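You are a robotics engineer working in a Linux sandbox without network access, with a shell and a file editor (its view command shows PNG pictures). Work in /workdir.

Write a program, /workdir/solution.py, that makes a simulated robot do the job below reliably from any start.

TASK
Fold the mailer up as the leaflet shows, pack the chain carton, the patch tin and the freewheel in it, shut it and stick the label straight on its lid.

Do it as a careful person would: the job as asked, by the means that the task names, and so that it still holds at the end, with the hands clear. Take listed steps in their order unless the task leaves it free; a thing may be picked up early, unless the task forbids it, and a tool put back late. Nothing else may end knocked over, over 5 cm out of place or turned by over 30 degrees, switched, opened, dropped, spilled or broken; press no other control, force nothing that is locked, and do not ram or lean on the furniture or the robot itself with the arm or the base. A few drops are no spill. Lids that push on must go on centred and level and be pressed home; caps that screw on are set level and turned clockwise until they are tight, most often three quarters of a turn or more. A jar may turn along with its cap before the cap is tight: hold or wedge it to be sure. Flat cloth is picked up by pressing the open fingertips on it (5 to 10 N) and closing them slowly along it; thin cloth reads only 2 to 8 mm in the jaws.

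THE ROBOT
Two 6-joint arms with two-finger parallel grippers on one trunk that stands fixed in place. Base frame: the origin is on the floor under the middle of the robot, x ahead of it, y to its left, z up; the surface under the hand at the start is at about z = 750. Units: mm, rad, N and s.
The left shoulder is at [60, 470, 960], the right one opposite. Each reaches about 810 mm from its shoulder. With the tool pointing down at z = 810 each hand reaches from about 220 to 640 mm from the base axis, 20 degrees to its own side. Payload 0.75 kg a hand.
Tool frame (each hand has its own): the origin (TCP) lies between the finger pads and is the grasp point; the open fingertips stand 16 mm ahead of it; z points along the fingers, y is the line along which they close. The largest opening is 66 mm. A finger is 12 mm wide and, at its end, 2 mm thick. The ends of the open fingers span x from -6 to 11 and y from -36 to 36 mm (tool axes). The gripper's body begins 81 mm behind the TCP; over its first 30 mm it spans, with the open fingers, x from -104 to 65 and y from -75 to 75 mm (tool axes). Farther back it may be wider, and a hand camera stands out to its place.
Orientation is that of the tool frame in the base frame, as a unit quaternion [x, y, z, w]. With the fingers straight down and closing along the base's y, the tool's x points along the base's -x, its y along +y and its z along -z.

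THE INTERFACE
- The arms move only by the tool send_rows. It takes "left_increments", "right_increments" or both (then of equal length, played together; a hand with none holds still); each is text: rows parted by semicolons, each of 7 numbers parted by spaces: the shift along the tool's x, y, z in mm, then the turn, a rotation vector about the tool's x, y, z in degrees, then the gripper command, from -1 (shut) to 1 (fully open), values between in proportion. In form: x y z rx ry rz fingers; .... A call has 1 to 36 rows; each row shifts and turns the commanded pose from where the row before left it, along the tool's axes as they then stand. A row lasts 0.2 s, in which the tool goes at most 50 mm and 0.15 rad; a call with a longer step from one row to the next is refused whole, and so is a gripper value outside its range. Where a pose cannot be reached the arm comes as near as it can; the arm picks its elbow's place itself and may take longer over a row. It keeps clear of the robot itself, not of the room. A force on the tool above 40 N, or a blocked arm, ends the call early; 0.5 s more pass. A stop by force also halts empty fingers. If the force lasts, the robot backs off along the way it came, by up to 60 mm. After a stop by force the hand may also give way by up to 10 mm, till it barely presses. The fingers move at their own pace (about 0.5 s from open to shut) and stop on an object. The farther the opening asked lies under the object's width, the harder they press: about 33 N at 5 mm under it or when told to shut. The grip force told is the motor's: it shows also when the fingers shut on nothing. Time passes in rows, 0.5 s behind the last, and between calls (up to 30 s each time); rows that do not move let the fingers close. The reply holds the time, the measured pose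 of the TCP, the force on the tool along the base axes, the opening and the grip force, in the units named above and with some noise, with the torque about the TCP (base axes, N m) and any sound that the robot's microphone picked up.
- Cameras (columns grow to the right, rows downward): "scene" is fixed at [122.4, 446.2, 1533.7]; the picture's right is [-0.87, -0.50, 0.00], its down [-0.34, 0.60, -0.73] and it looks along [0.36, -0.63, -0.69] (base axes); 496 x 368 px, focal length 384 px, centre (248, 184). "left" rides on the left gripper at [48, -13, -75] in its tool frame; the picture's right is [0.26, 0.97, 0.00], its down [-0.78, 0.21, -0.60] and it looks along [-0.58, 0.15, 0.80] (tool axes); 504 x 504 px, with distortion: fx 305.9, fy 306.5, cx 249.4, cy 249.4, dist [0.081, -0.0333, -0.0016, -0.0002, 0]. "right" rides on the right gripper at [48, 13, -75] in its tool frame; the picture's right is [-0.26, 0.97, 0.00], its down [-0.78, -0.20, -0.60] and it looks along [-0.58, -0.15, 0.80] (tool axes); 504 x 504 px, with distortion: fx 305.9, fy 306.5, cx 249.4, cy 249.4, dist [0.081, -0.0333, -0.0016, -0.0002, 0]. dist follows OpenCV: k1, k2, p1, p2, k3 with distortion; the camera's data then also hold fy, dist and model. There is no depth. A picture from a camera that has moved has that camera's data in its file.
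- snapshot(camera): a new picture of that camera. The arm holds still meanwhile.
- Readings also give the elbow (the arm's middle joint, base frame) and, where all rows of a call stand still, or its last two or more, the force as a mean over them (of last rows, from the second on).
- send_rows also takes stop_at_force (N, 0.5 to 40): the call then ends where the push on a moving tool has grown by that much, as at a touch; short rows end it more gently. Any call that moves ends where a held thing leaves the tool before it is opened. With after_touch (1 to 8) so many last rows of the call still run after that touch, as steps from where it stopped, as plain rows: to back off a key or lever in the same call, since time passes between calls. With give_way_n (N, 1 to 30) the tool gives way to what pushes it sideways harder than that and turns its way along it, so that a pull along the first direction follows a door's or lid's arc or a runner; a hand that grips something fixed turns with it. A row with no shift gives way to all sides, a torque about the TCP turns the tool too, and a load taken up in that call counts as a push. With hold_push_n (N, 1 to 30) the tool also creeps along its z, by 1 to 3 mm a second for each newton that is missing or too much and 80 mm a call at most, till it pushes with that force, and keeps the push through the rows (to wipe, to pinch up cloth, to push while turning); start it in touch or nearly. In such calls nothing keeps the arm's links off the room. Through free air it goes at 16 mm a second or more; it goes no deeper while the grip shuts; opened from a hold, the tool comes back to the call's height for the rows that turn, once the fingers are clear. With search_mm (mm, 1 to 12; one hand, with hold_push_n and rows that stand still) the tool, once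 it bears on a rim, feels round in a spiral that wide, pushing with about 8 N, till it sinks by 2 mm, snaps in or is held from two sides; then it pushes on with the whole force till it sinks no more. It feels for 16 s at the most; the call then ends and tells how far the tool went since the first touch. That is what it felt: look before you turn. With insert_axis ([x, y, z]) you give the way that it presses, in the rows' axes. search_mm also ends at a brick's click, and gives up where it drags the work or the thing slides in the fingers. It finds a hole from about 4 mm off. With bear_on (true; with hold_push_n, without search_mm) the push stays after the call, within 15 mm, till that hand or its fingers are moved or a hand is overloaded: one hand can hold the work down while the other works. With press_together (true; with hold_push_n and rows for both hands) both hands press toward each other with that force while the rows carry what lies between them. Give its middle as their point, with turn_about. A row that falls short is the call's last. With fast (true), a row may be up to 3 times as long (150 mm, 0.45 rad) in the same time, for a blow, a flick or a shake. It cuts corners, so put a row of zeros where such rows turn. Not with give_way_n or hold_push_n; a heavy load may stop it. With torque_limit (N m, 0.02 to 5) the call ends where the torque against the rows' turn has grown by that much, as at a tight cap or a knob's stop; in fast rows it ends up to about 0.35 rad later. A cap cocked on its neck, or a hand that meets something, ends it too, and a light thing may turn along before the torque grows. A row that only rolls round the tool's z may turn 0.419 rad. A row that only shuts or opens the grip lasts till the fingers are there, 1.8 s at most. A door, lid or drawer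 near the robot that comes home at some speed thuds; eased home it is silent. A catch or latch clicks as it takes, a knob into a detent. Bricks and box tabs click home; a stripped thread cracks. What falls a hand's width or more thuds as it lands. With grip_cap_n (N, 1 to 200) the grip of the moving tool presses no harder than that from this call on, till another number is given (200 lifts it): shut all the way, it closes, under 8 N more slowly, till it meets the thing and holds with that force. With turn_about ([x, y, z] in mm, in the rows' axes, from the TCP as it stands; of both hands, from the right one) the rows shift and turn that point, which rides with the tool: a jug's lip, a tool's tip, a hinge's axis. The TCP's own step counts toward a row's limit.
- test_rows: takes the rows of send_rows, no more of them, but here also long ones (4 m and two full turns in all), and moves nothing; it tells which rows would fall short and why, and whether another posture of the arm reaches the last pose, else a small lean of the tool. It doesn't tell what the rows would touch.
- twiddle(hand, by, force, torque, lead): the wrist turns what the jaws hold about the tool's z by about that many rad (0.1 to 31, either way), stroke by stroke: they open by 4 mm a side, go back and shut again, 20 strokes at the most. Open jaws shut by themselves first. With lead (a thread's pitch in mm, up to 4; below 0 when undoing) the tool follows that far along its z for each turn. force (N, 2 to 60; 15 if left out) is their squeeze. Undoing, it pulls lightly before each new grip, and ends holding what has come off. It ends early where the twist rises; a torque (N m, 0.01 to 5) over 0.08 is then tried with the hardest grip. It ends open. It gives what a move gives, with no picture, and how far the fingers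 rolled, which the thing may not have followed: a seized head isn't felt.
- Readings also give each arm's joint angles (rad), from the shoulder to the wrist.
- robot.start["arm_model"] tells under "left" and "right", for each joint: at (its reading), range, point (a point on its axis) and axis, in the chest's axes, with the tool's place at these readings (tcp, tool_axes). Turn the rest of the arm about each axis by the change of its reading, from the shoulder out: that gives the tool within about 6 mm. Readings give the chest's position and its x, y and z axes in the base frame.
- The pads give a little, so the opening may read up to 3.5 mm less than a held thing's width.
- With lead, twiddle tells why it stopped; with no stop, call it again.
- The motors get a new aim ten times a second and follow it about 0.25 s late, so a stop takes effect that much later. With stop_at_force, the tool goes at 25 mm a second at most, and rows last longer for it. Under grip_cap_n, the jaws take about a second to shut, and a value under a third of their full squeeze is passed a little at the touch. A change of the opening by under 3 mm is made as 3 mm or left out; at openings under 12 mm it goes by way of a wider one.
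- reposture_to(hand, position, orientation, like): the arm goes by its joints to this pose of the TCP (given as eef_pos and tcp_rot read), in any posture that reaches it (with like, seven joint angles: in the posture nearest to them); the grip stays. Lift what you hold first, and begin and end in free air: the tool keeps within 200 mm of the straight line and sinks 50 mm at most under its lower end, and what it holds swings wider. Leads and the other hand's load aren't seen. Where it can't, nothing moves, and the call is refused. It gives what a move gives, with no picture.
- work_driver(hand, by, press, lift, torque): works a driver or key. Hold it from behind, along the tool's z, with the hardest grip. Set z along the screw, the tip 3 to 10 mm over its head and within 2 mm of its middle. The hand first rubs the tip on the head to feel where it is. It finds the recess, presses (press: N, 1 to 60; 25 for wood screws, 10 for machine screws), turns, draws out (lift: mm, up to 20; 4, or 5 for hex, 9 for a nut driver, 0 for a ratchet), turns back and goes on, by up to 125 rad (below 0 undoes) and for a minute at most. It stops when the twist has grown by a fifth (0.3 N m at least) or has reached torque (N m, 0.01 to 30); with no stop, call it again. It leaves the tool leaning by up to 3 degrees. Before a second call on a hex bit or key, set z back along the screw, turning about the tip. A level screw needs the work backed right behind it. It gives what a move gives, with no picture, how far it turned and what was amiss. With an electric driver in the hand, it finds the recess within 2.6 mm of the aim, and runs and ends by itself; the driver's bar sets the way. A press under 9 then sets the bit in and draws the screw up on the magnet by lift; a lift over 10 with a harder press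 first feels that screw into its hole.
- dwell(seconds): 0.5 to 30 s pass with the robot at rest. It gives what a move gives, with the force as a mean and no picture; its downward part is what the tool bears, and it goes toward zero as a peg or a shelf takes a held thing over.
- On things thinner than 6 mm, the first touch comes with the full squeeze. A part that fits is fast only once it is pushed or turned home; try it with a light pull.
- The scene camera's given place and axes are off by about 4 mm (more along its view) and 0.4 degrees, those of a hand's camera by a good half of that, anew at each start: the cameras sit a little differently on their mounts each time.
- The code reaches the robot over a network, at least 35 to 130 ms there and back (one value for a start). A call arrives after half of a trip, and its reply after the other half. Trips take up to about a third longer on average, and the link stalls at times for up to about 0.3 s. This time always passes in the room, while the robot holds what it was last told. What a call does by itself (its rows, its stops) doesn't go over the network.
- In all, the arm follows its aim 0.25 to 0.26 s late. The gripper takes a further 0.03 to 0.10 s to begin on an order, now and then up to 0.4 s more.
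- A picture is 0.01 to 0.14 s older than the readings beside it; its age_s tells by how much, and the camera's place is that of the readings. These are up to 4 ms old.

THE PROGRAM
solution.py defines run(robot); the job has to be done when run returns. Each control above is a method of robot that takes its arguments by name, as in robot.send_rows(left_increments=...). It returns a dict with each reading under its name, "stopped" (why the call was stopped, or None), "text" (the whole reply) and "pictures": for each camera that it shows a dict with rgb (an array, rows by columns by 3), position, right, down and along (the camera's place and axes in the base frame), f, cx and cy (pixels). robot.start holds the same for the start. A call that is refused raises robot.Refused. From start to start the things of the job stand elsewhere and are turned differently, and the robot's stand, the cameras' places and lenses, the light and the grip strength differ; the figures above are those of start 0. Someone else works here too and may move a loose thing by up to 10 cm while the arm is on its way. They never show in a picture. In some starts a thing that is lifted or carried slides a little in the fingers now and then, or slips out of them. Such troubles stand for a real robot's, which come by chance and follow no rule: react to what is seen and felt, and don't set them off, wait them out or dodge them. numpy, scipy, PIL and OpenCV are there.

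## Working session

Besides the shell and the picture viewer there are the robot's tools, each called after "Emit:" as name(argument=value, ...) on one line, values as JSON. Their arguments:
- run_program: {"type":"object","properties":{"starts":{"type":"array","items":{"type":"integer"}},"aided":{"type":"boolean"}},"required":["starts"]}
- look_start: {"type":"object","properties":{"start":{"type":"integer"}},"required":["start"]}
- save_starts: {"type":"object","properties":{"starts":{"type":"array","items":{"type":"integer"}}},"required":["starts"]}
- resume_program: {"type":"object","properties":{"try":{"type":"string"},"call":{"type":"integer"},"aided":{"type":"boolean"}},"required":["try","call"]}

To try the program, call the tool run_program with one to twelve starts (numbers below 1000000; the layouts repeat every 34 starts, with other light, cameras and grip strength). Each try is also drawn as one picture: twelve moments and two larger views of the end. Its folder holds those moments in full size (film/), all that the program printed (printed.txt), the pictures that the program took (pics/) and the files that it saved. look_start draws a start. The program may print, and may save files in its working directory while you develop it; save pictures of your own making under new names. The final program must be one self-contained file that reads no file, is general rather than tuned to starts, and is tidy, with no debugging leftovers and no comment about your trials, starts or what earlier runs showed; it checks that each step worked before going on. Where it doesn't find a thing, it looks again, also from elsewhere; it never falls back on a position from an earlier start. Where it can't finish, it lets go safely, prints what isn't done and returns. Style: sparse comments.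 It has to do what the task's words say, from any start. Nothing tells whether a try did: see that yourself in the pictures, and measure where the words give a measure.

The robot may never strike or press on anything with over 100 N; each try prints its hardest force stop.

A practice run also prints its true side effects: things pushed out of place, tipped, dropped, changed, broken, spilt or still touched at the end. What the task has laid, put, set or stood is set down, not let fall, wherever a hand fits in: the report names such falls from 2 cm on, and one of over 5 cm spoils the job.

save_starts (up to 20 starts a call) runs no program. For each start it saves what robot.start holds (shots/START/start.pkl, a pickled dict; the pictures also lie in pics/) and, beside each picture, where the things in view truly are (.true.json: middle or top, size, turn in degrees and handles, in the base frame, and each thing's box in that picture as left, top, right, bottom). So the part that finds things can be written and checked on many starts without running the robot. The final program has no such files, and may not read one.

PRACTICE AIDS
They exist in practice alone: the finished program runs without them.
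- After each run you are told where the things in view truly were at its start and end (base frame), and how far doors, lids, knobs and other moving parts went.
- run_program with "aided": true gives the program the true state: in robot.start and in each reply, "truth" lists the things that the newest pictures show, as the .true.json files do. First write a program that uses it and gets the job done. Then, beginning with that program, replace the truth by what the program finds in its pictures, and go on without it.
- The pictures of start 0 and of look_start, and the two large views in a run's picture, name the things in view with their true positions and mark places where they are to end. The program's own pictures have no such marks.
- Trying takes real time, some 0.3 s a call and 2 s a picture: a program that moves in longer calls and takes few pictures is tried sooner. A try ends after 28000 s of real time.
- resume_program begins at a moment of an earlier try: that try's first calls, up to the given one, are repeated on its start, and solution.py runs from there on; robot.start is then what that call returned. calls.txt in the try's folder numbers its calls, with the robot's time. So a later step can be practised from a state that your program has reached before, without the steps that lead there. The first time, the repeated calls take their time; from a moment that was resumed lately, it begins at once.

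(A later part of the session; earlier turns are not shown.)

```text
truly, at the end (base frame, mm): mailer middle [302.0, -47.0, 751.0], turned -80.0 degrees; chain carton middle [502.0, 288.0, 759.0], turned -1.0 degrees; mailer inside top [306.0, -46.0, 753.0], turned -80.0 degrees; patch tin middle [378.0, 319.0, 758.0], turned -6.0 degrees; freewheel middle [608.0, 278.0, 758.0], turned 21.0 degrees; label middle [430.0, -452.0, 825.0], turned -61.0 degrees; mailer right wall top middle [325.0, -177.0, 804.0], turned to 50.6 degrees (shut 90.0, open 0.0); mailer right inner wall middle [320.0, -149.0, 823.0], turned to 48.4 degrees (shut 90.0, open 0.0); mailer right outer wall middle [322.0, -158.0, 776.0], turned to 51.5 degrees (shut 90.0, open 0.0); mailer right back ear middle [378.0, -126.0, 790.0], turned to 86.8 degrees (shut 90.0, open 0.0); mailer right lid wing middle [460.0, -125.0, 833.0], turned to -1.3 degrees (shut 90.0, open 0.0); mailer right front ear middle [284.0, -142.0, 784.0], turned to 89.3 degrees (shut 90.0, open 0.0); mailer left lid wing middle [423.0, 82.0, 834.0], turned to 0.2 degrees (shut 90.0, open 0.0); mailer left inner wall middle [268.0, 144.0, 753.0], turned to 0.5 degrees (shut 90.0, open 0.0); label feeder middle [465.0, -432.0, 787.0], turned -61.0 degrees; mailer left wall top middle [274.0, 111.0, 752.0], turned to 0.6 degrees (shut 90.0, open 0.0)
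truly, parts that move: mailer back wall turns from 90 (shut) to 0 (open) degrees: -0 at the start, -0.1 to 87.5 on the way, 44.3 at the end; mailer front wall turns from 90 (shut) to 0 (open) degrees: 0 at the start, 0 to 154.4 on the way, 84.7 at the end; mailer right outer wall turns from 90 (shut) to 0 (open) degrees: -0 at the start, -0.1 to 91 on the way, 51.5 at the end; mailer right back ear turns from 90 (shut) to 0 (open) degrees: 0 at the start, -0.1 to 172 on the way, 86.8 at the end; mailer right front ear turns from 90 (shut) to 0 (open) degrees: -0 at the start, -56.9 to 150.9 on the way, 89.3 at the end; mailer left outer wall turns from 90 (shut) to 0 (open) degrees: -0 at the start, -0 to 2.2 on the way, 2.2 at the end; mailer right wall top turns from 90 (shut) to 0 (open) degrees: 0 at the start, -1.4 to 99.1 on the way, 50.6 at the end; mailer left back ear turns from 90 (shut) to 0 (open) degrees: 0 at the start, 0 to 172 on the way, 82.2 at the end
!! 253 roll_right_side (): injected
!! 265 roll_right_side (): the left hand cannot reach [275.  79. 900.]
!! 280 roll_right_side (): the left hand cannot reach [275.  78. 900.]
!! 295 roll_right_side (): the left hand cannot reach [275.  78. 900.]
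FAILED 295 the left hand cannot reach [275.  78. 900.] ['fold', 'work', 'centre']
END 295 824.2 [302 -47 751 y-80 t0] RBE87 RFE89 RIW48 ROW52 RWT51

start 15: the program ran to its end; ended at 790 s after 266 calls; force stops 0; side effects: none; picture: runs/098_start15/film.png
truly, at the start (base frame, mm): mailer middle [304.0, -133.0, 751.0], turned -104.0 degrees; chain carton middle [595.0, 63.0, 759.0], turned 169.0 degrees; mailer inside top [307.0, -134.0, 753.0], turned -104.0 degrees; patch tin middle [485.0, 295.0, 758.0], turned -116.0 degrees; freewheel middle [313.0, 210.0, 758.0], turned 98.0 degrees; label middle [529.0, -491.0, 825.0], turned -122.0 degrees; mailer right back ear middle [359.0, -265.0, 751.0], turned to 0.0 degrees (shut 90.0, open 0.0); mailer back wall middle [389.0, -154.0, 751.0], turned to -0.0 degrees (shut 90.0, open 0.0); mailer right outer wall middle [273.0, -254.0, 751.0], turned to -0.0 degrees (shut 90.0, open 0.0); mailer right lid wing middle [447.0, -278.0, 751.0], turned to 0.0 degrees (shut 90.0, open 0.0); mailer lid middle [473.0, -176.0, 751.0], turned to -0.0 degrees (shut 90.0, open 0.0); mailer right wall top middle [264.0, -288.0, 751.0], turned to 0.0 degrees (shut 90.0, open 0.0); mailer right inner wall middle [256.0, -321.0, 751.0], turned to 0.0 degrees (shut 90.0, open 0.0); mailer left front ear middle [248.0, 0.0, 751.0], turned to -0.0 degrees (shut 90.0, open 0.0); mailer left inner wall middle [351.0, 56.0, 751.0], turned to 0.0 degrees (shut 90.0, open 0.0); mailer left back ear middle [416.0, -43.0, 751.0], turned to 0.0 degrees (shut 90.0, open 0.0)
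truly, at the end (base frame, mm): mailer middle [284.0, -28.0, 795.0], turned -86.0 degrees; chain carton middle [552.0, 175.0, 759.0], turned 169.0 degrees; patch tin middle [485.0, 295.0, 758.0], turned -116.0 degrees; freewheel middle [597.0, 285.0, 758.0], turned 36.0 degrees; label middle [529.0, -491.0, 825.0], turned -122.0 degrees; mailer right wall top middle [333.0, -157.0, 829.0], turned to 53.6 degrees (shut 90.0, open 0.0); mailer right inner wall middle [345.0, -128.0, 840.0], turned to 46.2 degrees (shut 90.0, open 0.0); mailer right outer wall middle [311.0, -140.0, 810.0], turned to 51.6 degrees (shut 90.0, open 0.0); mailer left inner wall middle [273.0, 165.0, 797.0], turned to 0.7 degrees (shut 90.0, open 0.0); mailer right front ear middle [292.0, -119.0, 842.0], turned to 89.2 degrees (shut 90.0, open 0.0); mailer left wall top middle [274.0, 131.0, 796.0], turned to 0.9 degrees (shut 90.0, open 0.0); mailer right back ear middle [357.0, -115.0, 777.0], turned to 87.4 degrees (shut 90.0, open 0.0); mailer left front ear middle [279.0, 68.0, 843.0], turned to 74.4 degrees (shut 90.0, open 0.0); mailer left outer wall middle [276.0, 96.0, 795.0], turned to 1.2 degrees (shut 90.0, open 0.0); mailer left back ear middle [344.0, 69.0, 777.0], turned to 82.1 degrees (shut 90.0, open 0.0); mailer right lid wing middle [446.0, -123.0, 752.0], turned to 0.6 degrees (shut 90.0, open 0.0)
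truly, parts that move: mailer right back ear turns from 90 (shut) to 0 (open) degrees: 0 at the start, -0.1 to 172 on the way, 87.4 at the end; mailer back wall turns from 90 (shut) to 0 (open) degrees: -0 at the start, -0 to 91.7 on the way, 89.1 at the end; mailer right outer wall turns from 90 (shut) to 0 (open) degrees: -0 at the start, -0 to 90.9 on the way, 51.6 at the end; mailer right lid wing turns from 90 (shut) to 0 (open) degrees: 0 at the start, -6.9 to 1 on the way, 0.6 at the end; mailer lid turns from 90 (shut) to 0 (open) degrees: -0 at the start, -0.1 to 0.1 on the way, -0.1 at the end; mailer right wall top turns from 90 (shut) to 0 (open) degrees: 0 at the start, -1.5 to 97.7 on the way, 53.6 at the end; mailer right inner wall turns from 90 (shut) to 0 (open) degrees: 0 at the start, 0 to 94.9 on the way, 46.2 at the end; mailer left front ear turns from 90 (shut) to 0 (open) degrees: -0 at the start, -45.4 to 151 on the way, 74.4 at the end
!! 236 roll_right_side (): injected
!! 246 roll_right_side (): the mailer is not to be seen
!! 256 roll_right_side (): the mailer is not to be seen
!! 266 roll_right_side (): the mailer is not to be seen
FAILED 266 the mailer is not to be seen ['fold', 'work', 'look_again']
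END 266 771.8 [284 -28 795 y-86 t49] LBE82 LFE74 RBE87 RFE89 RIW46 ROW52 RWT54

start 20: the program ran to its end; ended at 885 s after 316 calls; force stops 0; side effects: none; picture: runs/098_start20/film.png
truly, at the start (base frame, mm): mailer middle [297.0, -173.0, 751.0], turned -96.0 degrees; chain carton middle [317.0, 125.0, 759.0], turned 59.0 degrees; mailer inside top [300.0, -174.0, 753.0], turned -96.0 degrees; patch tin middle [428.0, 145.0, 758.0], turned 95.0 degrees; freewheel middle [351.0, 249.0, 758.0], turned -139.0 degrees; label middle [453.0, -517.0, 825.0], turned -126.0 degrees; mailer left inner wall middle [318.0, 20.0, 751.0], turned to 0.0 degrees (shut 90.0, open 0.0); mailer left wall top middle [314.0, -15.0, 751.0], turned to 0.0 degrees (shut 90.0, open 0.0); mailer left outer wall middle [310.0, -49.0, 751.0], turned to -0.0 degrees (shut 90.0, open 0.0); mailer left back ear middle [395.0, -69.0, 751.0], turned to 0.0 degrees (shut 90.0, open 0.0); mailer right lid wing middle [459.0, -298.0, 751.0], turned to 0.0 degrees (shut 90.0, open 0.0); mailer right back ear middle [370.0, -297.0, 751.0], turned to 0.0 degrees (shut 90.0, open 0.0); mailer left front ear middle [223.0, -49.0, 751.0], turned to -0.0 degrees (shut 90.0, open 0.0); mailer left lid wing middle [482.0, -88.0, 751.0], turned to 0.0 degrees (shut 90.0, open 0.0); mailer lid middle [470.0, -193.0, 751.0], turned to -0.0 degrees (shut 90.0, open 0.0); mailer right outer wall middle [283.0, -298.0, 751.0], turned to -0.0 degrees (shut 90.0, open 0.0)
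truly, at the end (base frame, mm): mailer middle [288.0, -46.0, 794.0], turned -88.0 degrees; chain carton middle [488.0, 288.0, 759.0], turned -1.0 degrees; patch tin middle [379.0, 296.0, 758.0], turned 180.0 degrees; freewheel middle [602.0, 278.0, 758.0], turned -133.0 degrees; label middle [453.0, -517.0, 825.0], turned -126.0 degrees; mailer right wall top middle [332.0, -175.0, 829.0], turned to 49.6 degrees (shut 90.0, open 0.0); mailer right inner wall middle [344.0, -146.0, 841.0], turned to 50.8 degrees (shut 90.0, open 0.0); mailer right outer wall middle [310.0, -158.0, 810.0], turned to 52.7 degrees (shut 90.0, open 0.0); mailer right front ear middle [292.0, -136.0, 843.0], turned to 89.3 degrees (shut 90.0, open 0.0); mailer left inner wall middle [283.0, 148.0, 796.0], turned to 0.1 degrees (shut 90.0, open 0.0); mailer right back ear middle [358.0, -135.0, 777.0], turned to 86.9 degrees (shut 90.0, open 0.0); mailer left wall top middle [283.0, 114.0, 795.0], turned to 0.2 degrees (shut 90.0, open 0.0); mailer right lid wing middle [447.0, -146.0, 752.0], turned to -0.3 degrees (shut 90.0, open 0.0); mailer left outer wall middle [284.0, 79.0, 795.0], turned to 1.0 degrees (shut 90.0, open 0.0); mailer left front ear middle [285.0, 51.0, 844.0], turned to 74.5 degrees (shut 90.0, open 0.0); mailer front wall middle [270.0, -46.0, 860.0], turned to 82.2 degrees (shut 90.0, open 0.0)
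truly, parts that move: mailer left inner wall turns from 90 (shut) to 0 (open) degrees: 0 at the start, 0 to 0.1 on the way, 0.1 at the end; mailer left wall top turns from 90 (shut) to 0 (open) degrees: 0 at the start, -0.1 to 0.2 on the way, 0.2 at the end; mailer left outer wall turns from 90 (shut) to 0 (open) degrees: -0 at the start, -0 to 1.3 on the way, 1 at the end; mailer left back ear turns from 90 (shut) to 0 (open) degrees: 0 at the start, 0 to 172 on the way, 82.4 at the end; mailer right lid wing turns from 90 (shut) to 0 (open) degrees: 0 at the start, -5.5 to 0.6 on the way, -0.3 at the end; mailer right back ear turns from 90 (shut) to 0 (open) degrees: 0 at the start, -0.1 to 172 on the way, 86.9 at the end; mailer left front ear turns from 90 (shut) to 0 (open) degrees: -0 at the start, -49.6 to 151 on the way, 74.5 at the end; mailer left lid wing turns from 90 (shut) to 0 (open) degrees: 0 at the start, 0 to 0.6 on the way, 0.5 at the end
!! 233 lift_side (1,): the right outer has sprung back
!! 286 roll_right_side (): injected
!! 296 roll_right_side (): the mailer is not to be seen
!! 306 roll_right_side (): the mailer is not to be seen
!! 316 roll_right_side (): the mailer is not to be seen
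FAILED 316 the mailer is not to be seen ['fold', 'work', 'look_again']
END 316 869.6 [288 -46 794 y-88 t48] FW82 LFE74 RBE87 RFE89 RIW51 ROW53 RWT50

start 25: the program ran to its end; ended at 923 s after 332 calls; force stops 0; side effects: spares box left back ear is still touched; picture: runs/098_start25/film.png
truly, at the start (base frame, mm): mailer middle [354.0, -143.0, 751.0], turned -83.0 degrees; chain carton middle [615.0, 101.0, 759.0], turned -46.0 degrees; mailer inside top [358.0, -143.0, 753.0], turned -83.0 degrees; patch tin middle [384.0, 142.0, 758.0], turned -111.0 degrees; freewheel middle [258.0, 150.0, 758.0], turned -17.0 degrees; label middle [488.0, -413.0, 825.0], turned -84.0 degrees; mailer right outer wall middle [368.0, -267.0, 751.0], turned to -0.0 degrees (shut 90.0, open 0.0); mailer back wall middle [441.0, -133.0, 751.0], turned to -0.0 degrees (shut 90.0, open 0.0); mailer right back ear middle [453.0, -247.0, 751.0], turned to 0.0 degrees (shut 90.0, open 0.0); mailer left inner wall middle [331.0, 50.0, 751.0], turned to 0.0 degrees (shut 90.0, open 0.0); mailer right wall top middle [372.0, -302.0, 751.0], turned to 0.0 degrees (shut 90.0, open 0.0); mailer left wall top middle [335.0, 16.0, 751.0], turned to 0.0 degrees (shut 90.0, open 0.0); mailer front wall middle [267.0, -153.0, 751.0], turned to 0.0 degrees (shut 90.0, open 0.0); mailer right front ear middle [281.0, -267.0, 751.0], turned to -0.0 degrees (shut 90.0, open 0.0); mailer left outer wall middle [339.0, -19.0, 751.0], turned to -0.0 degrees (shut 90.0, open 0.0); mailer right inner wall middle [376.0, -336.0, 751.0], turned to 0.0 degrees (shut 90.0, open 0.0)
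truly, at the end (base frame, mm): mailer middle [352.0, -22.0, 751.0], turned -84.0 degrees; chain carton middle [567.0, 176.0, 759.0], turned -50.0 degrees; patch tin middle [507.0, 311.0, 758.0], turned 10.0 degrees; freewheel middle [550.0, 264.0, 758.0], turned 91.0 degrees; label middle [488.0, -413.0, 825.0], turned -84.0 degrees; mailer left back ear middle [372.0, 72.0, 781.0], turned to 87.2 degrees (shut 90.0, open 0.0); mailer left front ear middle [308.0, 67.0, 783.0], turned to 80.9 degrees (shut 90.0, open 0.0); mailer left outer wall middle [338.0, 102.0, 752.0], turned to 0.1 degrees (shut 90.0, open 0.0); mailer left wall top middle [334.0, 136.0, 752.0], turned to -0.1 degrees (shut 90.0, open 0.0); mailer left lid wing middle [391.0, 88.0, 870.0], turned to 0.2 degrees (shut 90.0, open 0.0); mailer back wall middle [407.0, -16.0, 783.0], turned to 92.4 degrees (shut 90.0, open 0.0); mailer left inner wall middle [330.0, 171.0, 752.0], turned to -0.0 degrees (shut 90.0, open 0.0); mailer front wall middle [294.0, -29.0, 783.0], turned to 87.3 degrees (shut 90.0, open 0.0); mailer lid middle [403.0, -17.0, 869.0], turned to -0.0 degrees (shut 90.0, open 0.0); mailer right wall top middle [368.0, -163.0, 796.0], turned to 54.6 degrees (shut 90.0, open 0.0); mailer right lid wing middle [415.0, -121.0, 870.0], turned to -1.2 degrees (shut 90.0, open 0.0)
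truly, parts that move: mailer right outer wall turns from 90 (shut) to 0 (open) degrees: -0 at the start, -0.1 to 91 on the way, 33.3 at the end; mailer back wall turns from 90 (shut) to 0 (open) degrees: -0 at the start, -0.1 to 92.4 on the way, 92.4 at the end; mailer right back ear turns from 90 (shut) to 0 (open) degrees: 0 at the start, -0.1 to 172 on the way, 91.7 at the end; mailer left inner wall turns from 90 (shut) to 0 (open) degrees: 0 at the start, 0 to 0.1 on the way, -0 at the end; mailer right wall top turns from 90 (shut) to 0 (open) degrees: 0 at the start, -1.4 to 98 on the way, 54.6 at the end; mailer left wall top turns from 90 (shut) to 0 (open) degrees: 0 at the start, -0.1 to 0 on the way, -0.1 at the end; mailer front wall turns from 90 (shut) to 0 (open) degrees: 0 at the start, 0 to 155.1 on the way, 87.3 at the end; mailer right front ear turns from 90 (shut) to 0 (open) degrees: -0 at the start, -59.1 to 153.3 on the way, 89.1 at the end
!! 254 roll_right_side (): injected
!! 272 roll_right_side (): the right hand cannot reach [ 345. -152.  854.] [ 0.7  0.1  2.2  0.9  0.3 -3. ]
!! 303 roll_right_side (): the back has sprung back
!! 332 roll_right_side (): the right hand cannot reach [ 347. -149.  900.]
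FAILED 332 the right hand cannot reach [ 347. -149.  900.] ['fold', 'work', 'roll_right_side']
END 332 923.0 [352 -22 751 y-84 t0] BW92 FW87 LBE87 LFE81 RWT55

start 28: the program ran to its end; ended at 820 s after 288 calls; force stops 1, the hardest at 40 N; side effects: none; picture: runs/098_start28/film.png
truly, at the start (base frame, mm): mailer middle [322.0, -151.0, 751.0], turned -88.0 degrees; chain carton middle [511.0, 102.0, 759.0], turned -170.0 degrees; mailer inside top [326.0, -151.0, 753.0], turned -88.0 degrees; patch tin middle [308.0, 213.0, 758.0], turned 15.0 degrees; freewheel middle [404.0, 311.0, 758.0], turned -5.0 degrees; label middle [433.0, -515.0, 825.0], turned -71.0 degrees; mailer back wall middle [410.0, -148.0, 751.0], turned to -0.0 degrees (shut 90.0, open 0.0); mailer right back ear middle [412.0, -263.0, 751.0], turned to 0.0 degrees (shut 90.0, open 0.0); mailer right outer wall middle [326.0, -276.0, 751.0], turned to -0.0 degrees (shut 90.0, open 0.0); mailer lid middle [496.0, -145.0, 751.0], turned to -0.0 degrees (shut 90.0, open 0.0); mailer right wall top middle [327.0, -310.0, 751.0], turned to 0.0 degrees (shut 90.0, open 0.0); mailer front wall middle [234.0, -153.0, 751.0], turned to 0.0 degrees (shut 90.0, open 0.0); mailer right lid wing middle [500.0, -250.0, 751.0], turned to 0.0 degrees (shut 90.0, open 0.0); mailer left back ear middle [405.0, -33.0, 751.0], turned to 0.0 degrees (shut 90.0, open 0.0); mailer right front ear middle [239.0, -268.0, 751.0], turned to -0.0 degrees (shut 90.0, open 0.0); mailer left outer wall middle [318.0, -26.0, 751.0], turned to -0.0 degrees (shut 90.0, open 0.0)
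truly, at the end (base frame, mm): mailer middle [295.0, -66.0, 751.0], turned -80.0 degrees; chain carton middle [509.0, 266.0, 759.0], turned -90.0 degrees; mailer inside top [299.0, -65.0, 753.0], turned -80.0 degrees; patch tin middle [595.0, 300.0, 758.0], turned 0.0 degrees; freewheel middle [404.0, 311.0, 758.0], turned -5.0 degrees; label middle [433.0, -515.0, 825.0], turned -71.0 degrees; mailer right wall top middle [317.0, -196.0, 805.0], turned to 48.5 degrees (shut 90.0, open 0.0); mailer right inner wall middle [312.0, -168.0, 823.0], turned to 50.7 degrees (shut 90.0, open 0.0); mailer right outer wall middle [314.0, -177.0, 776.0], turned to 52.0 degrees (shut 90.0, open 0.0); mailer right back ear middle [373.0, -145.0, 790.0], turned to 87.0 degrees (shut 90.0, open 0.0); mailer right lid wing middle [458.0, -145.0, 827.0], turned to 0.4 degrees (shut 90.0, open 0.0); mailer right front ear middle [277.0, -161.0, 783.0], turned to 89.4 degrees (shut 90.0, open 0.0); mailer left lid wing middle [423.0, 62.0, 827.0], turned to 0.6 degrees (shut 90.0, open 0.0); mailer left inner wall middle [263.0, 125.0, 753.0], turned to 0.7 degrees (shut 90.0, open 0.0); mailer left wall top middle [268.0, 92.0, 752.0], turned to 0.8 degrees (shut 90.0, open 0.0); mailer lid middle [440.0, -41.0, 827.0], turned to -1.3 degrees (shut 90.0, open 0.0)
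truly, parts that move: mailer back wall turns from 90 (shut) to 0 (open) degrees: -0 at the start, -0.1 to 85.1 on the way, 40.1 at the end; mailer right back ear turns from 90 (shut) to 0 (open) degrees: 0 at the start, -0.1 to 172 on the way, 87 at the end; mailer right outer wall turns from 90 (shut) to 0 (open) degrees: -0 at the start, -0 to 91.2 on the way, 52 at the end; mailer lid turns from 90 (shut) to 0 (open) degrees: -0 at the start, -1.3 to 0.1 on the way, -1.3 at the end; mailer right wall top turns from 90 (shut) to 0 (open) degrees: 0 at the start, -1.6 to 93.3 on the way, 48.5 at the end; mailer front wall turns from 90 (shut) to 0 (open) degrees: 0 at the start, 0 to 153.1 on the way, 87.1 at the end; mailer right lid wing turns from 90 (shut) to 0 (open) degrees: 0 at the start, 0 to 0.6 on the way, 0.4 at the end; mailer left back ear turns from 90 (shut) to 0 (open) degrees: 0 at the start, 0 to 172 on the way, 82.5 at the end
!! 246 roll_right_side (): injected
!! 258 roll_right_side (): the left hand cannot reach [281.  57. 900.]
!! 273 roll_right_side (): the left hand cannot reach [281.  56. 900.]
!! 288 roll_right_side (): the left hand cannot reach [281.  56. 900.]
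FAILED 288 the left hand cannot reach [281.  56. 900.] ['fold', 'work', 'centre']
END 288 820.3 [295 -66 751 y-80 t0] RBE87 RFE89 RIW51 ROW52 RWT48
```

```bash
cd /workdir && cat src/c_bot.py src/d_box.py
```

```text
FINGER = np.array([(x, y, -back) for back, xs, ys in ((0, (-5, 5), (0, 2)), (16, (-11, 10), (1, 8)), (78, (-34, 32), (6, 32)))
                   for x in xs for y in ys], float)
OPEN_FINGERS = np.vstack([(FINGER + 33 * EY) * [1, s, 1] for s in (-1, 1)])


class View:
    """A picture together with the readings at its time."""

    def __init__(self, pic, arm=None):
        self.pic, self.arm = pic, arm
        if arm:
            self.q, self.width = arm.q.copy(), arm.width
            p, R = camera_pose(pic)
            self.eye = arm.raw[1].T @ (p - arm.raw[0]) - TIP, arm.raw[1].T @ R

    @property
    def pose(self):
        if not self.arm:
            return camera_pose(self.pic)
        p, R = self.arm.true(self.q)[:2]
        c, C = nudge(self.arm.eye, self.arm.mount)
        return p + R @ c, R @ C

    @cached_property
    def free(self):
        """Where the hand's own fingers don't hide the view."""
        mask = np.zeros(self.pic['rgb'].shape[:2], np.uint8)
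        mask[2:-2, 2:-2] = 1
        for s in (-1, 1) if self.arm else ():
            px = project(self.pic, (FINGER + EY * self.width / 2) * [1, s, 1], self.eye)
            cv2.fillConvexPoly(mask, cv2.convexHull(px.astype(np.int32)), 0)
        return cv2.erode(mask, np.ones((9, 9), np.uint8), borderValue=1)

    @cached_property
    def logs(self):
        return np.log(cv2.GaussianBlur(self.pic['rgb'].astype(np.float32), (0, 0), .7) + 10)

    def flatten(self, image, points):
        """An image's values at a grid of points in the room; NaN where they aren't in view."""
        px = project(self.pic, points, self.pose)
        return np.where(sample(self.free, px) > 0, sample(image.astype(np.float32), px), np.nan)


class Bot:
    def __init__(self, robot):
        self.robot, self.reply, self.clicks = robot, robot.start, 0
        self.arms = {h: Arm(h, robot.start) for h in HANDS}
        for h, arm in self.arms.items():
            arm.eye = View(robot.start['pictures'][h], arm).eye

    def update(self, reply):
        self.reply = reply
        self.clicks += ''.join(re.findall(r'heard:.*', reply.get('text', ''))).count('click')
        for arm in self.arms.values():
            arm.read(reply)

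    def look(self, camera):
        return View(self.robot.snapshot(camera=camera)['pictures'][camera], self.arms.get(camera))

    def move(self, speed=25, turn=6.5, rest=0, options=None, **ways):
        """Play ways of (point, orientation, opening, push) for one hand or both; speed is in mm a row."""
        count = max(len(w) for w in ways.values())
        plans = {h: self.plan((*self.arms[h].aim, self.arms[h].opening, self.arms[h].push), way, count) for h, way in ways.items()}
        steps = np.max([self.steps(plan, speed, turn) for plan in plans.values()], 0)
        paths = {h: self.follow(self.arms[h], self.arms[h].goal, plan, steps) for h, plan in plans.items()}
        self.play({h: p + p[-1:] * rest for h, p in paths.items()}, options)

    def go(self, speed=40, turn=7.5, **ways):
        """A move that ends in free air."""
        self.move(speed, turn, 1, **ways)
        for h in ways:
            self.arms[h].trim(.7)

    def swing(self, **goals):
        """Go by the joints to the given angles."""
        paths = {}
        for h, stops in goals.items():
            arm = self.arms[h]
            q0, paths[h] = arm.goal, []
            for q1 in map(np.array, stops):
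                paths[h] += [(q, arm.opening, 0 * EZ) for q in self.by_joints(arm, q0, q1)]
                q0 = q1
        count = max(len(p) for p in paths.values()) + 1
        self.play({h: p + p[-1:] * (count - len(p)) for h, p in paths.items()})

    def hop(self, height, avoid=None, **goals):
        """Go to poses (point, orientation, opening) by way of a height over the table, or higher to pass over points."""
        paths = {}
        for h, (p, R, opening) in goals.items():
            arm = self.arms[h]
            for level in TABLE + np.arange(height, height + 151, 25):
                up, over = (np.r_[x[:2], max(x[2], level)] for x in (arm.aim[0], p))
                q = arm.posture(over, R)
                if q is None:
                    raise Failed('the %s hand cannot reach %s' % (h, np.round(over)))
                rise, across = self.line(arm, (arm.goal, arm.opening, arm.push), [(None, None, None, 0 * EZ), (up,)], 30), []
                for x in self.by_joints(arm, rise[-1][0], q):
                    at, axes = arm.true(x)[:2]
                    across.append((arm.ik(at + EZ * max(min(up[2], over[2]) - at[2], 0), axes, x)[0], opening, 0 * EZ))
                if avoid is None or min(gap(*arm.true(x)[:2], avoid) for x, _, _ in across) > 12:
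                    break
            paths[h] = rise + across + self.line(arm, across[-1], [(p,)], 25)
        count = max(len(p) for p in paths.values()) + 1
        self.play({h: p + p[-1:] * (count - len(p)) for h, p in paths.items()})
        for h in goals:
            self.arms[h].trim(.7)

    def line(self, arm, first, way, speed):
        plan = self.plan((*arm.true(first[0])[:2], *first[1:]), way, len(way))
        return self.follow(arm, first[0], plan, self.steps(plan, speed, 7.5))

    @staticmethod
    def plan(first, way, count):
        plan = [first]
        for i in range(count):
            given = (*way[i], None, None, None) if i < len(way) else (None,) * 4
            plan.append(tuple(old if new is None else new for old, new in zip(plan[-1], given)))
        return plan

    @staticmethod
    def steps(plan, speed, turn):
        return [max(1, int(np.ceil(max(np.linalg.norm(p1 - p0) / speed, np.degrees(np.linalg.norm(logm(R1 @ R0.T))) / turn,
                                       np.linalg.norm(f1 - f0) / 3) - .05)))
                for (p0, R0, _, f0), (p1, R1, _, f1) in zip(plan, plan[1:])]

    @staticmethod
    def follow(arm, q, plan, steps):
        path = []
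        for (p0, R0, w0, f0), (p1, R1, w1, f1), n in zip(plan, plan[1:], steps):
            turn = logm(R1 @ R0.T)
            for f in np.arange(1, n + 1) / n:
                q, miss = arm.ik(p0 + (p1 - p0) * f, expm(turn * f) @ R0, q)
                q[5] -= np.clip(q[5] - np.clip(q[5], *arm.limits[5] + [.04, -.04]), -.12, .12)
                if miss > 1 or not arm.within(q):
                    raise Failed('the %s hand cannot reach %s %s' % (arm.name, np.round(p0 + (p1 - p0) * f), np.round(q, 2)))
                path.append((q, w0 + (w1 - w0) * f, f0 + (f1 - f0) * f))
        return path

    @staticmethod
    def by_joints(arm, q0, q1):
        poses = [arm.fk(q0 + (q1 - q0) * f)[:2] for f in np.linspace(0, 1, 7)]
        n = int(6 * max(max(np.linalg.norm(b[0] - a[0]) / 45, np.linalg.norm(logm(b[1] @ a[1].T)) / .14)
                        for a, b in zip(poses, poses[1:]))) + 1
        return [q0 + (q1 - q0) * (i + 1) / n for i in range(n)]

    def play(self, paths, options=None):
        """Send the rows. After a jolt on a hand that only holds, or a row that falls a little short, the rest still runs."""
        holding = {h: (arm.goal, arm.opening, arm.push) for h, arm in self.arms.items() if h not in paths}
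        while any(paths.values()):
            rows = {h + '_increments': '; '.join(self.arms[h].row(*x) for x in p[:36]) for h, p in paths.items()}
            try:
                self.update(self.robot.send_rows(**rows, **(options or {})))
            except self.robot.Refused as refusal:
                for h in paths:
                    self.arms[h].stall()
                raise Failed(refusal)
            why, done = self.reply['stopped'], 36
            short = re.search(r'out of reach.*?row (\d+).*?short by ([\d.]+)', self.reply.get('text', ''))
            if why:
                for h in paths if 'left the tool' in why else HANDS:
                    self.arms[h].settle()
                jolted = [h for h in holding if '(%s hand): the force' % h in why]
                if not jolted and 'left the tool' not in why:
                    raise Failed(why)
                done = int(re.search(r'row (\d+)', why).group(1)) - len(jolted)
                paths = {**paths, **{h: [holding.pop(h)] * max(map(len, paths.values())) for h in jolted}}
            elif short:
                for h in paths:
                    self.arms[h].stall()
                if float(short.group(2)) > 6:
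                    raise Failed('a hand is stopped short of its aim')
                done = int(short.group(1))
            paths = {h: p[done:] for h, p in paths.items()}

    def aim_camera(self, hand, target, along, distance, heading):
        """The hand's pose from which its camera looks along a direction at a target."""
        c, C = self.arms[hand].eye
        R = frame(along, heading) @ C.T
        return target - unit(along) * distance - R @ c, R


def calibrate(shots, place):
    """Fit the arms' reading errors and the blank's place to camera poses (view, pose, weight) in the blank's frame."""
    arms = list({view.arm for view, _, _ in shots})
    spread = np.r_[.025, .012, .012, .07, .04, .07, [2.0] * 3, [.004] * 3]
    floor = np.diag(vec(.4, .4, .4, .0012, .0012, .0012) ** 2)
    whiten = [np.linalg.cholesky(np.linalg.inv(np.linalg.inv(w) + floor)).T for _, _, w in shots]

    def residuals(x):
        at = Place(*(place.xyt + x[:3] * [1, 1, .005]))
        for i, arm in enumerate(arms):
            arm.offset, arm.mount = (x[3 + 12 * i:15 + 12 * i] * spread).reshape(2, 6)
        out = [x[3:]]
        for arm in arms:
            q = next(view.q for view, _, _ in shots if view.arm is arm)
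            out.append((arm.fk(q + arm.offset)[0] - arm.fk(q)[0]) / 6)
        for (view, (c, C), _), W in zip(shots, whiten):
            p, R = view.pose
            out.append(W @ np.r_[at.local(p) - c, logm(at.R.T @ R @ C.T)])
        return np.concatenate(out)

    fit = least_squares(residuals, np.zeros(3 + 12 * len(arms)), loss='soft_l1', f_scale=2.5)
    return Place(*(place.xyt + fit.x[:3] * [1, 1, .005])), residuals(fit.x)[15 * len(arms):].reshape(-1, 6)


def measure_blank(view, guess, reach, turn):
    """(view, camera pose in the blank's frame, weight) and the blank's rough place, or None if it isn't seen."""
    pose, home, best = view.pose, Place(0, 0, 0), None
    for place in search_blank(view.pic, pose, guess, reach, turn, 3):
        (c, C), weight, count, share = fit_camera(view.pic, (home(place.local(pose[0])), place.R.T @ pose[1]), home)
        if count > 70 and share > .55 and (not best or count > best[0]):
            best = count, (view, (home.local(c), C), weight), place
            if share > .75:
                break
    return best and best[1:]


def locate(shot):
    """The blank's place from one camera pose in its frame."""
    view, (c, C), _ = shot
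    p, R = view.pose
    yaw = logm(R @ C.T)[2]
    return Place(*(p - expm(EZ * yaw) @ c)[:2], yaw)


def mailer_panels():
    """name: (parent, point on the crease, direction away from the crease, outline in the flat blank)"""
    def both(half):
        return half + [(-u, v) for u, v in half[::-1]]

    panels = {
        'base': (None, (0, 0), (0, 1), both([(93.3, -56.5), (93.3, 56.5)])),
        'front': ('base', (0, -56.5), (0, -1), both([(4, -109.6), (9, -114), (10.5, -119.3), (90.3, -119.3), (90.3, -56.5)])),
        'back': ('base', (0, 56.5), (0, 1), both([(90.3, 56.5), (90.3, 119.4)])),
        'lid': ('back', (0, 119.4), (0, 1), both([(82.3, 119.4), (82.3, 229.1)])),
        'flap': ('lid', (0, 229.1), (0, 1), both([(77.5, 229.1), (77.5, 255), (76.5, 273), (70.5, 281.5), (60, 287.3)]))}
    ear = [(90, 60), (139.5, 60), (142.5, 63), (142.5, 102), (118.5, 116), (90, 118)]
    sides = {
        'front ear': ('front', 90, [(u, -v) for u, v in ear]),
        'back ear': ('back', 90, ear),
        'outer': ('base', 93.3, [(93.3, -58), (156.3, -58), (156.3, 58), (93.3, 58)]),
        'top': ('outer', 156.3, [(156.3, -54), (163.1, -53.5), (163.1, 53.5), (156.3, 54)]),
        'inner': ('top', 163.1, [(163.1, -53.5), (224.3, -50.5), (224.3, 50.5), (163.1, 53.5)]),
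        'wing': ('lid', 82, [(82, 121.5), (93, 123.5), (104, 129), (115, 139), (136.3, 169.5), (136.3, 204.3), (82, 223)])}
    for h, s in SIDE.items():
        for name, (parent, crease, outline) in sides.items():
            parent = h + ' ' + parent if parent in sides else parent
            panels[h + ' ' + name] = parent, (crease * s, 0), (s, 0), [(u * s, v) for u, v in outline]
    return {name: (parent, vec(*at, CARD / 2), vec(*away, 0), np.array(outline, float))
            for name, (parent, at, away, outline) in panels.items()}


PANELS = mailer_panels()


def panel_frames(place, folds):
    """For each panel (t, R), so that t + R @ p is where the point p of the flat blank lies. Folds are in degrees."""
    frames = {None: (place.origin, place.R)}
    for name, (parent, at, away, _) in PANELS.items():
        t, R = frames[parent]
        Q = R @ rot(np.cross(away, EZ), folds.get(name, 0))
        frames[name] = t + R @ at - Q @ at, Q
    return frames


def panel_edges():
    """Points along every panel's outline, with their directions; creases count for the panel nearer the base."""
    points, names = [], []
    for name, (parent, at, away, outline) in PANELS.items():
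        for a, b in zip(outline, np.roll(outline, -1, 0)):
            length = np.linalg.norm(b - a)
            if length > 9 and not (parent and np.abs(np.array([a, b]) @ away[:2] - at @ away).max() < .1):
                count = int(length / 6)
                points += [(*(a + (b - a) * (i + .5) / count), CARD / 2, *(b - a) / length, 0) for i in range(count)]
                names += [name] * count
    return np.array(points).reshape(-1, 2, 3), np.array(names)


EDGES, EDGE_PANELS = panel_edges()
PANEL_MAP = np.full((620, 620), -1, np.int32)
for number, (*_, corners) in enumerate(PANELS.values()):
    cv2.fillPoly(PANEL_MAP, [np.round(corners + 310).astype(np.int32)], number)


def carried_by(name):
    """A panel and all that hangs on it."""
    return [name] + [n for child, (parent, *_) in PANELS.items() if parent == name for n in carried_by(child)]


def outline_points(place, folds):
    return np.vstack([t + EDGES[EDGE_PANELS == name, 0] @ R.T for name, (t, R) in panel_frames(place, folds).items() if name])


def visible_edges(eye, place, folds, names):
    """The points and directions of these panels' edges, and which of them no other panel hides."""
    frames = panel_frames(place, folds)
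    points, along = [], []
    for name in names:
        t, R = frames[name]
        edges = EDGES[EDGE_PANELS == name]
        points.append(t + edges[:, 0] @ R.T + R[:, 2] * np.sign((eye - t) @ R[:, 2]) * CARD / 2)
        along.append(edges[:, 1] @ R.T)
    points = np.vstack(points)
    open_to_view = np.ones(len(points), bool)
    for number, name in enumerate(PANELS):
        t, R = frames[name]
        a, b = (points - t) @ R, (eye - t) @ R
        share = (CARD / 2 - a[:, 2]) / (b[2] - a[:, 2] + 1e-9)
        i, j = np.clip(np.round(a + share[:, None] * (b - a))[:, :2].T + 310, 0, 619).astype(int)
        open_to_view &= (PANEL_MAP[j, i] != number) | (share * np.linalg.norm(b - a, axis=1) < 3) | (share > 1)
    return points, np.vstack(along), open_to_view
```

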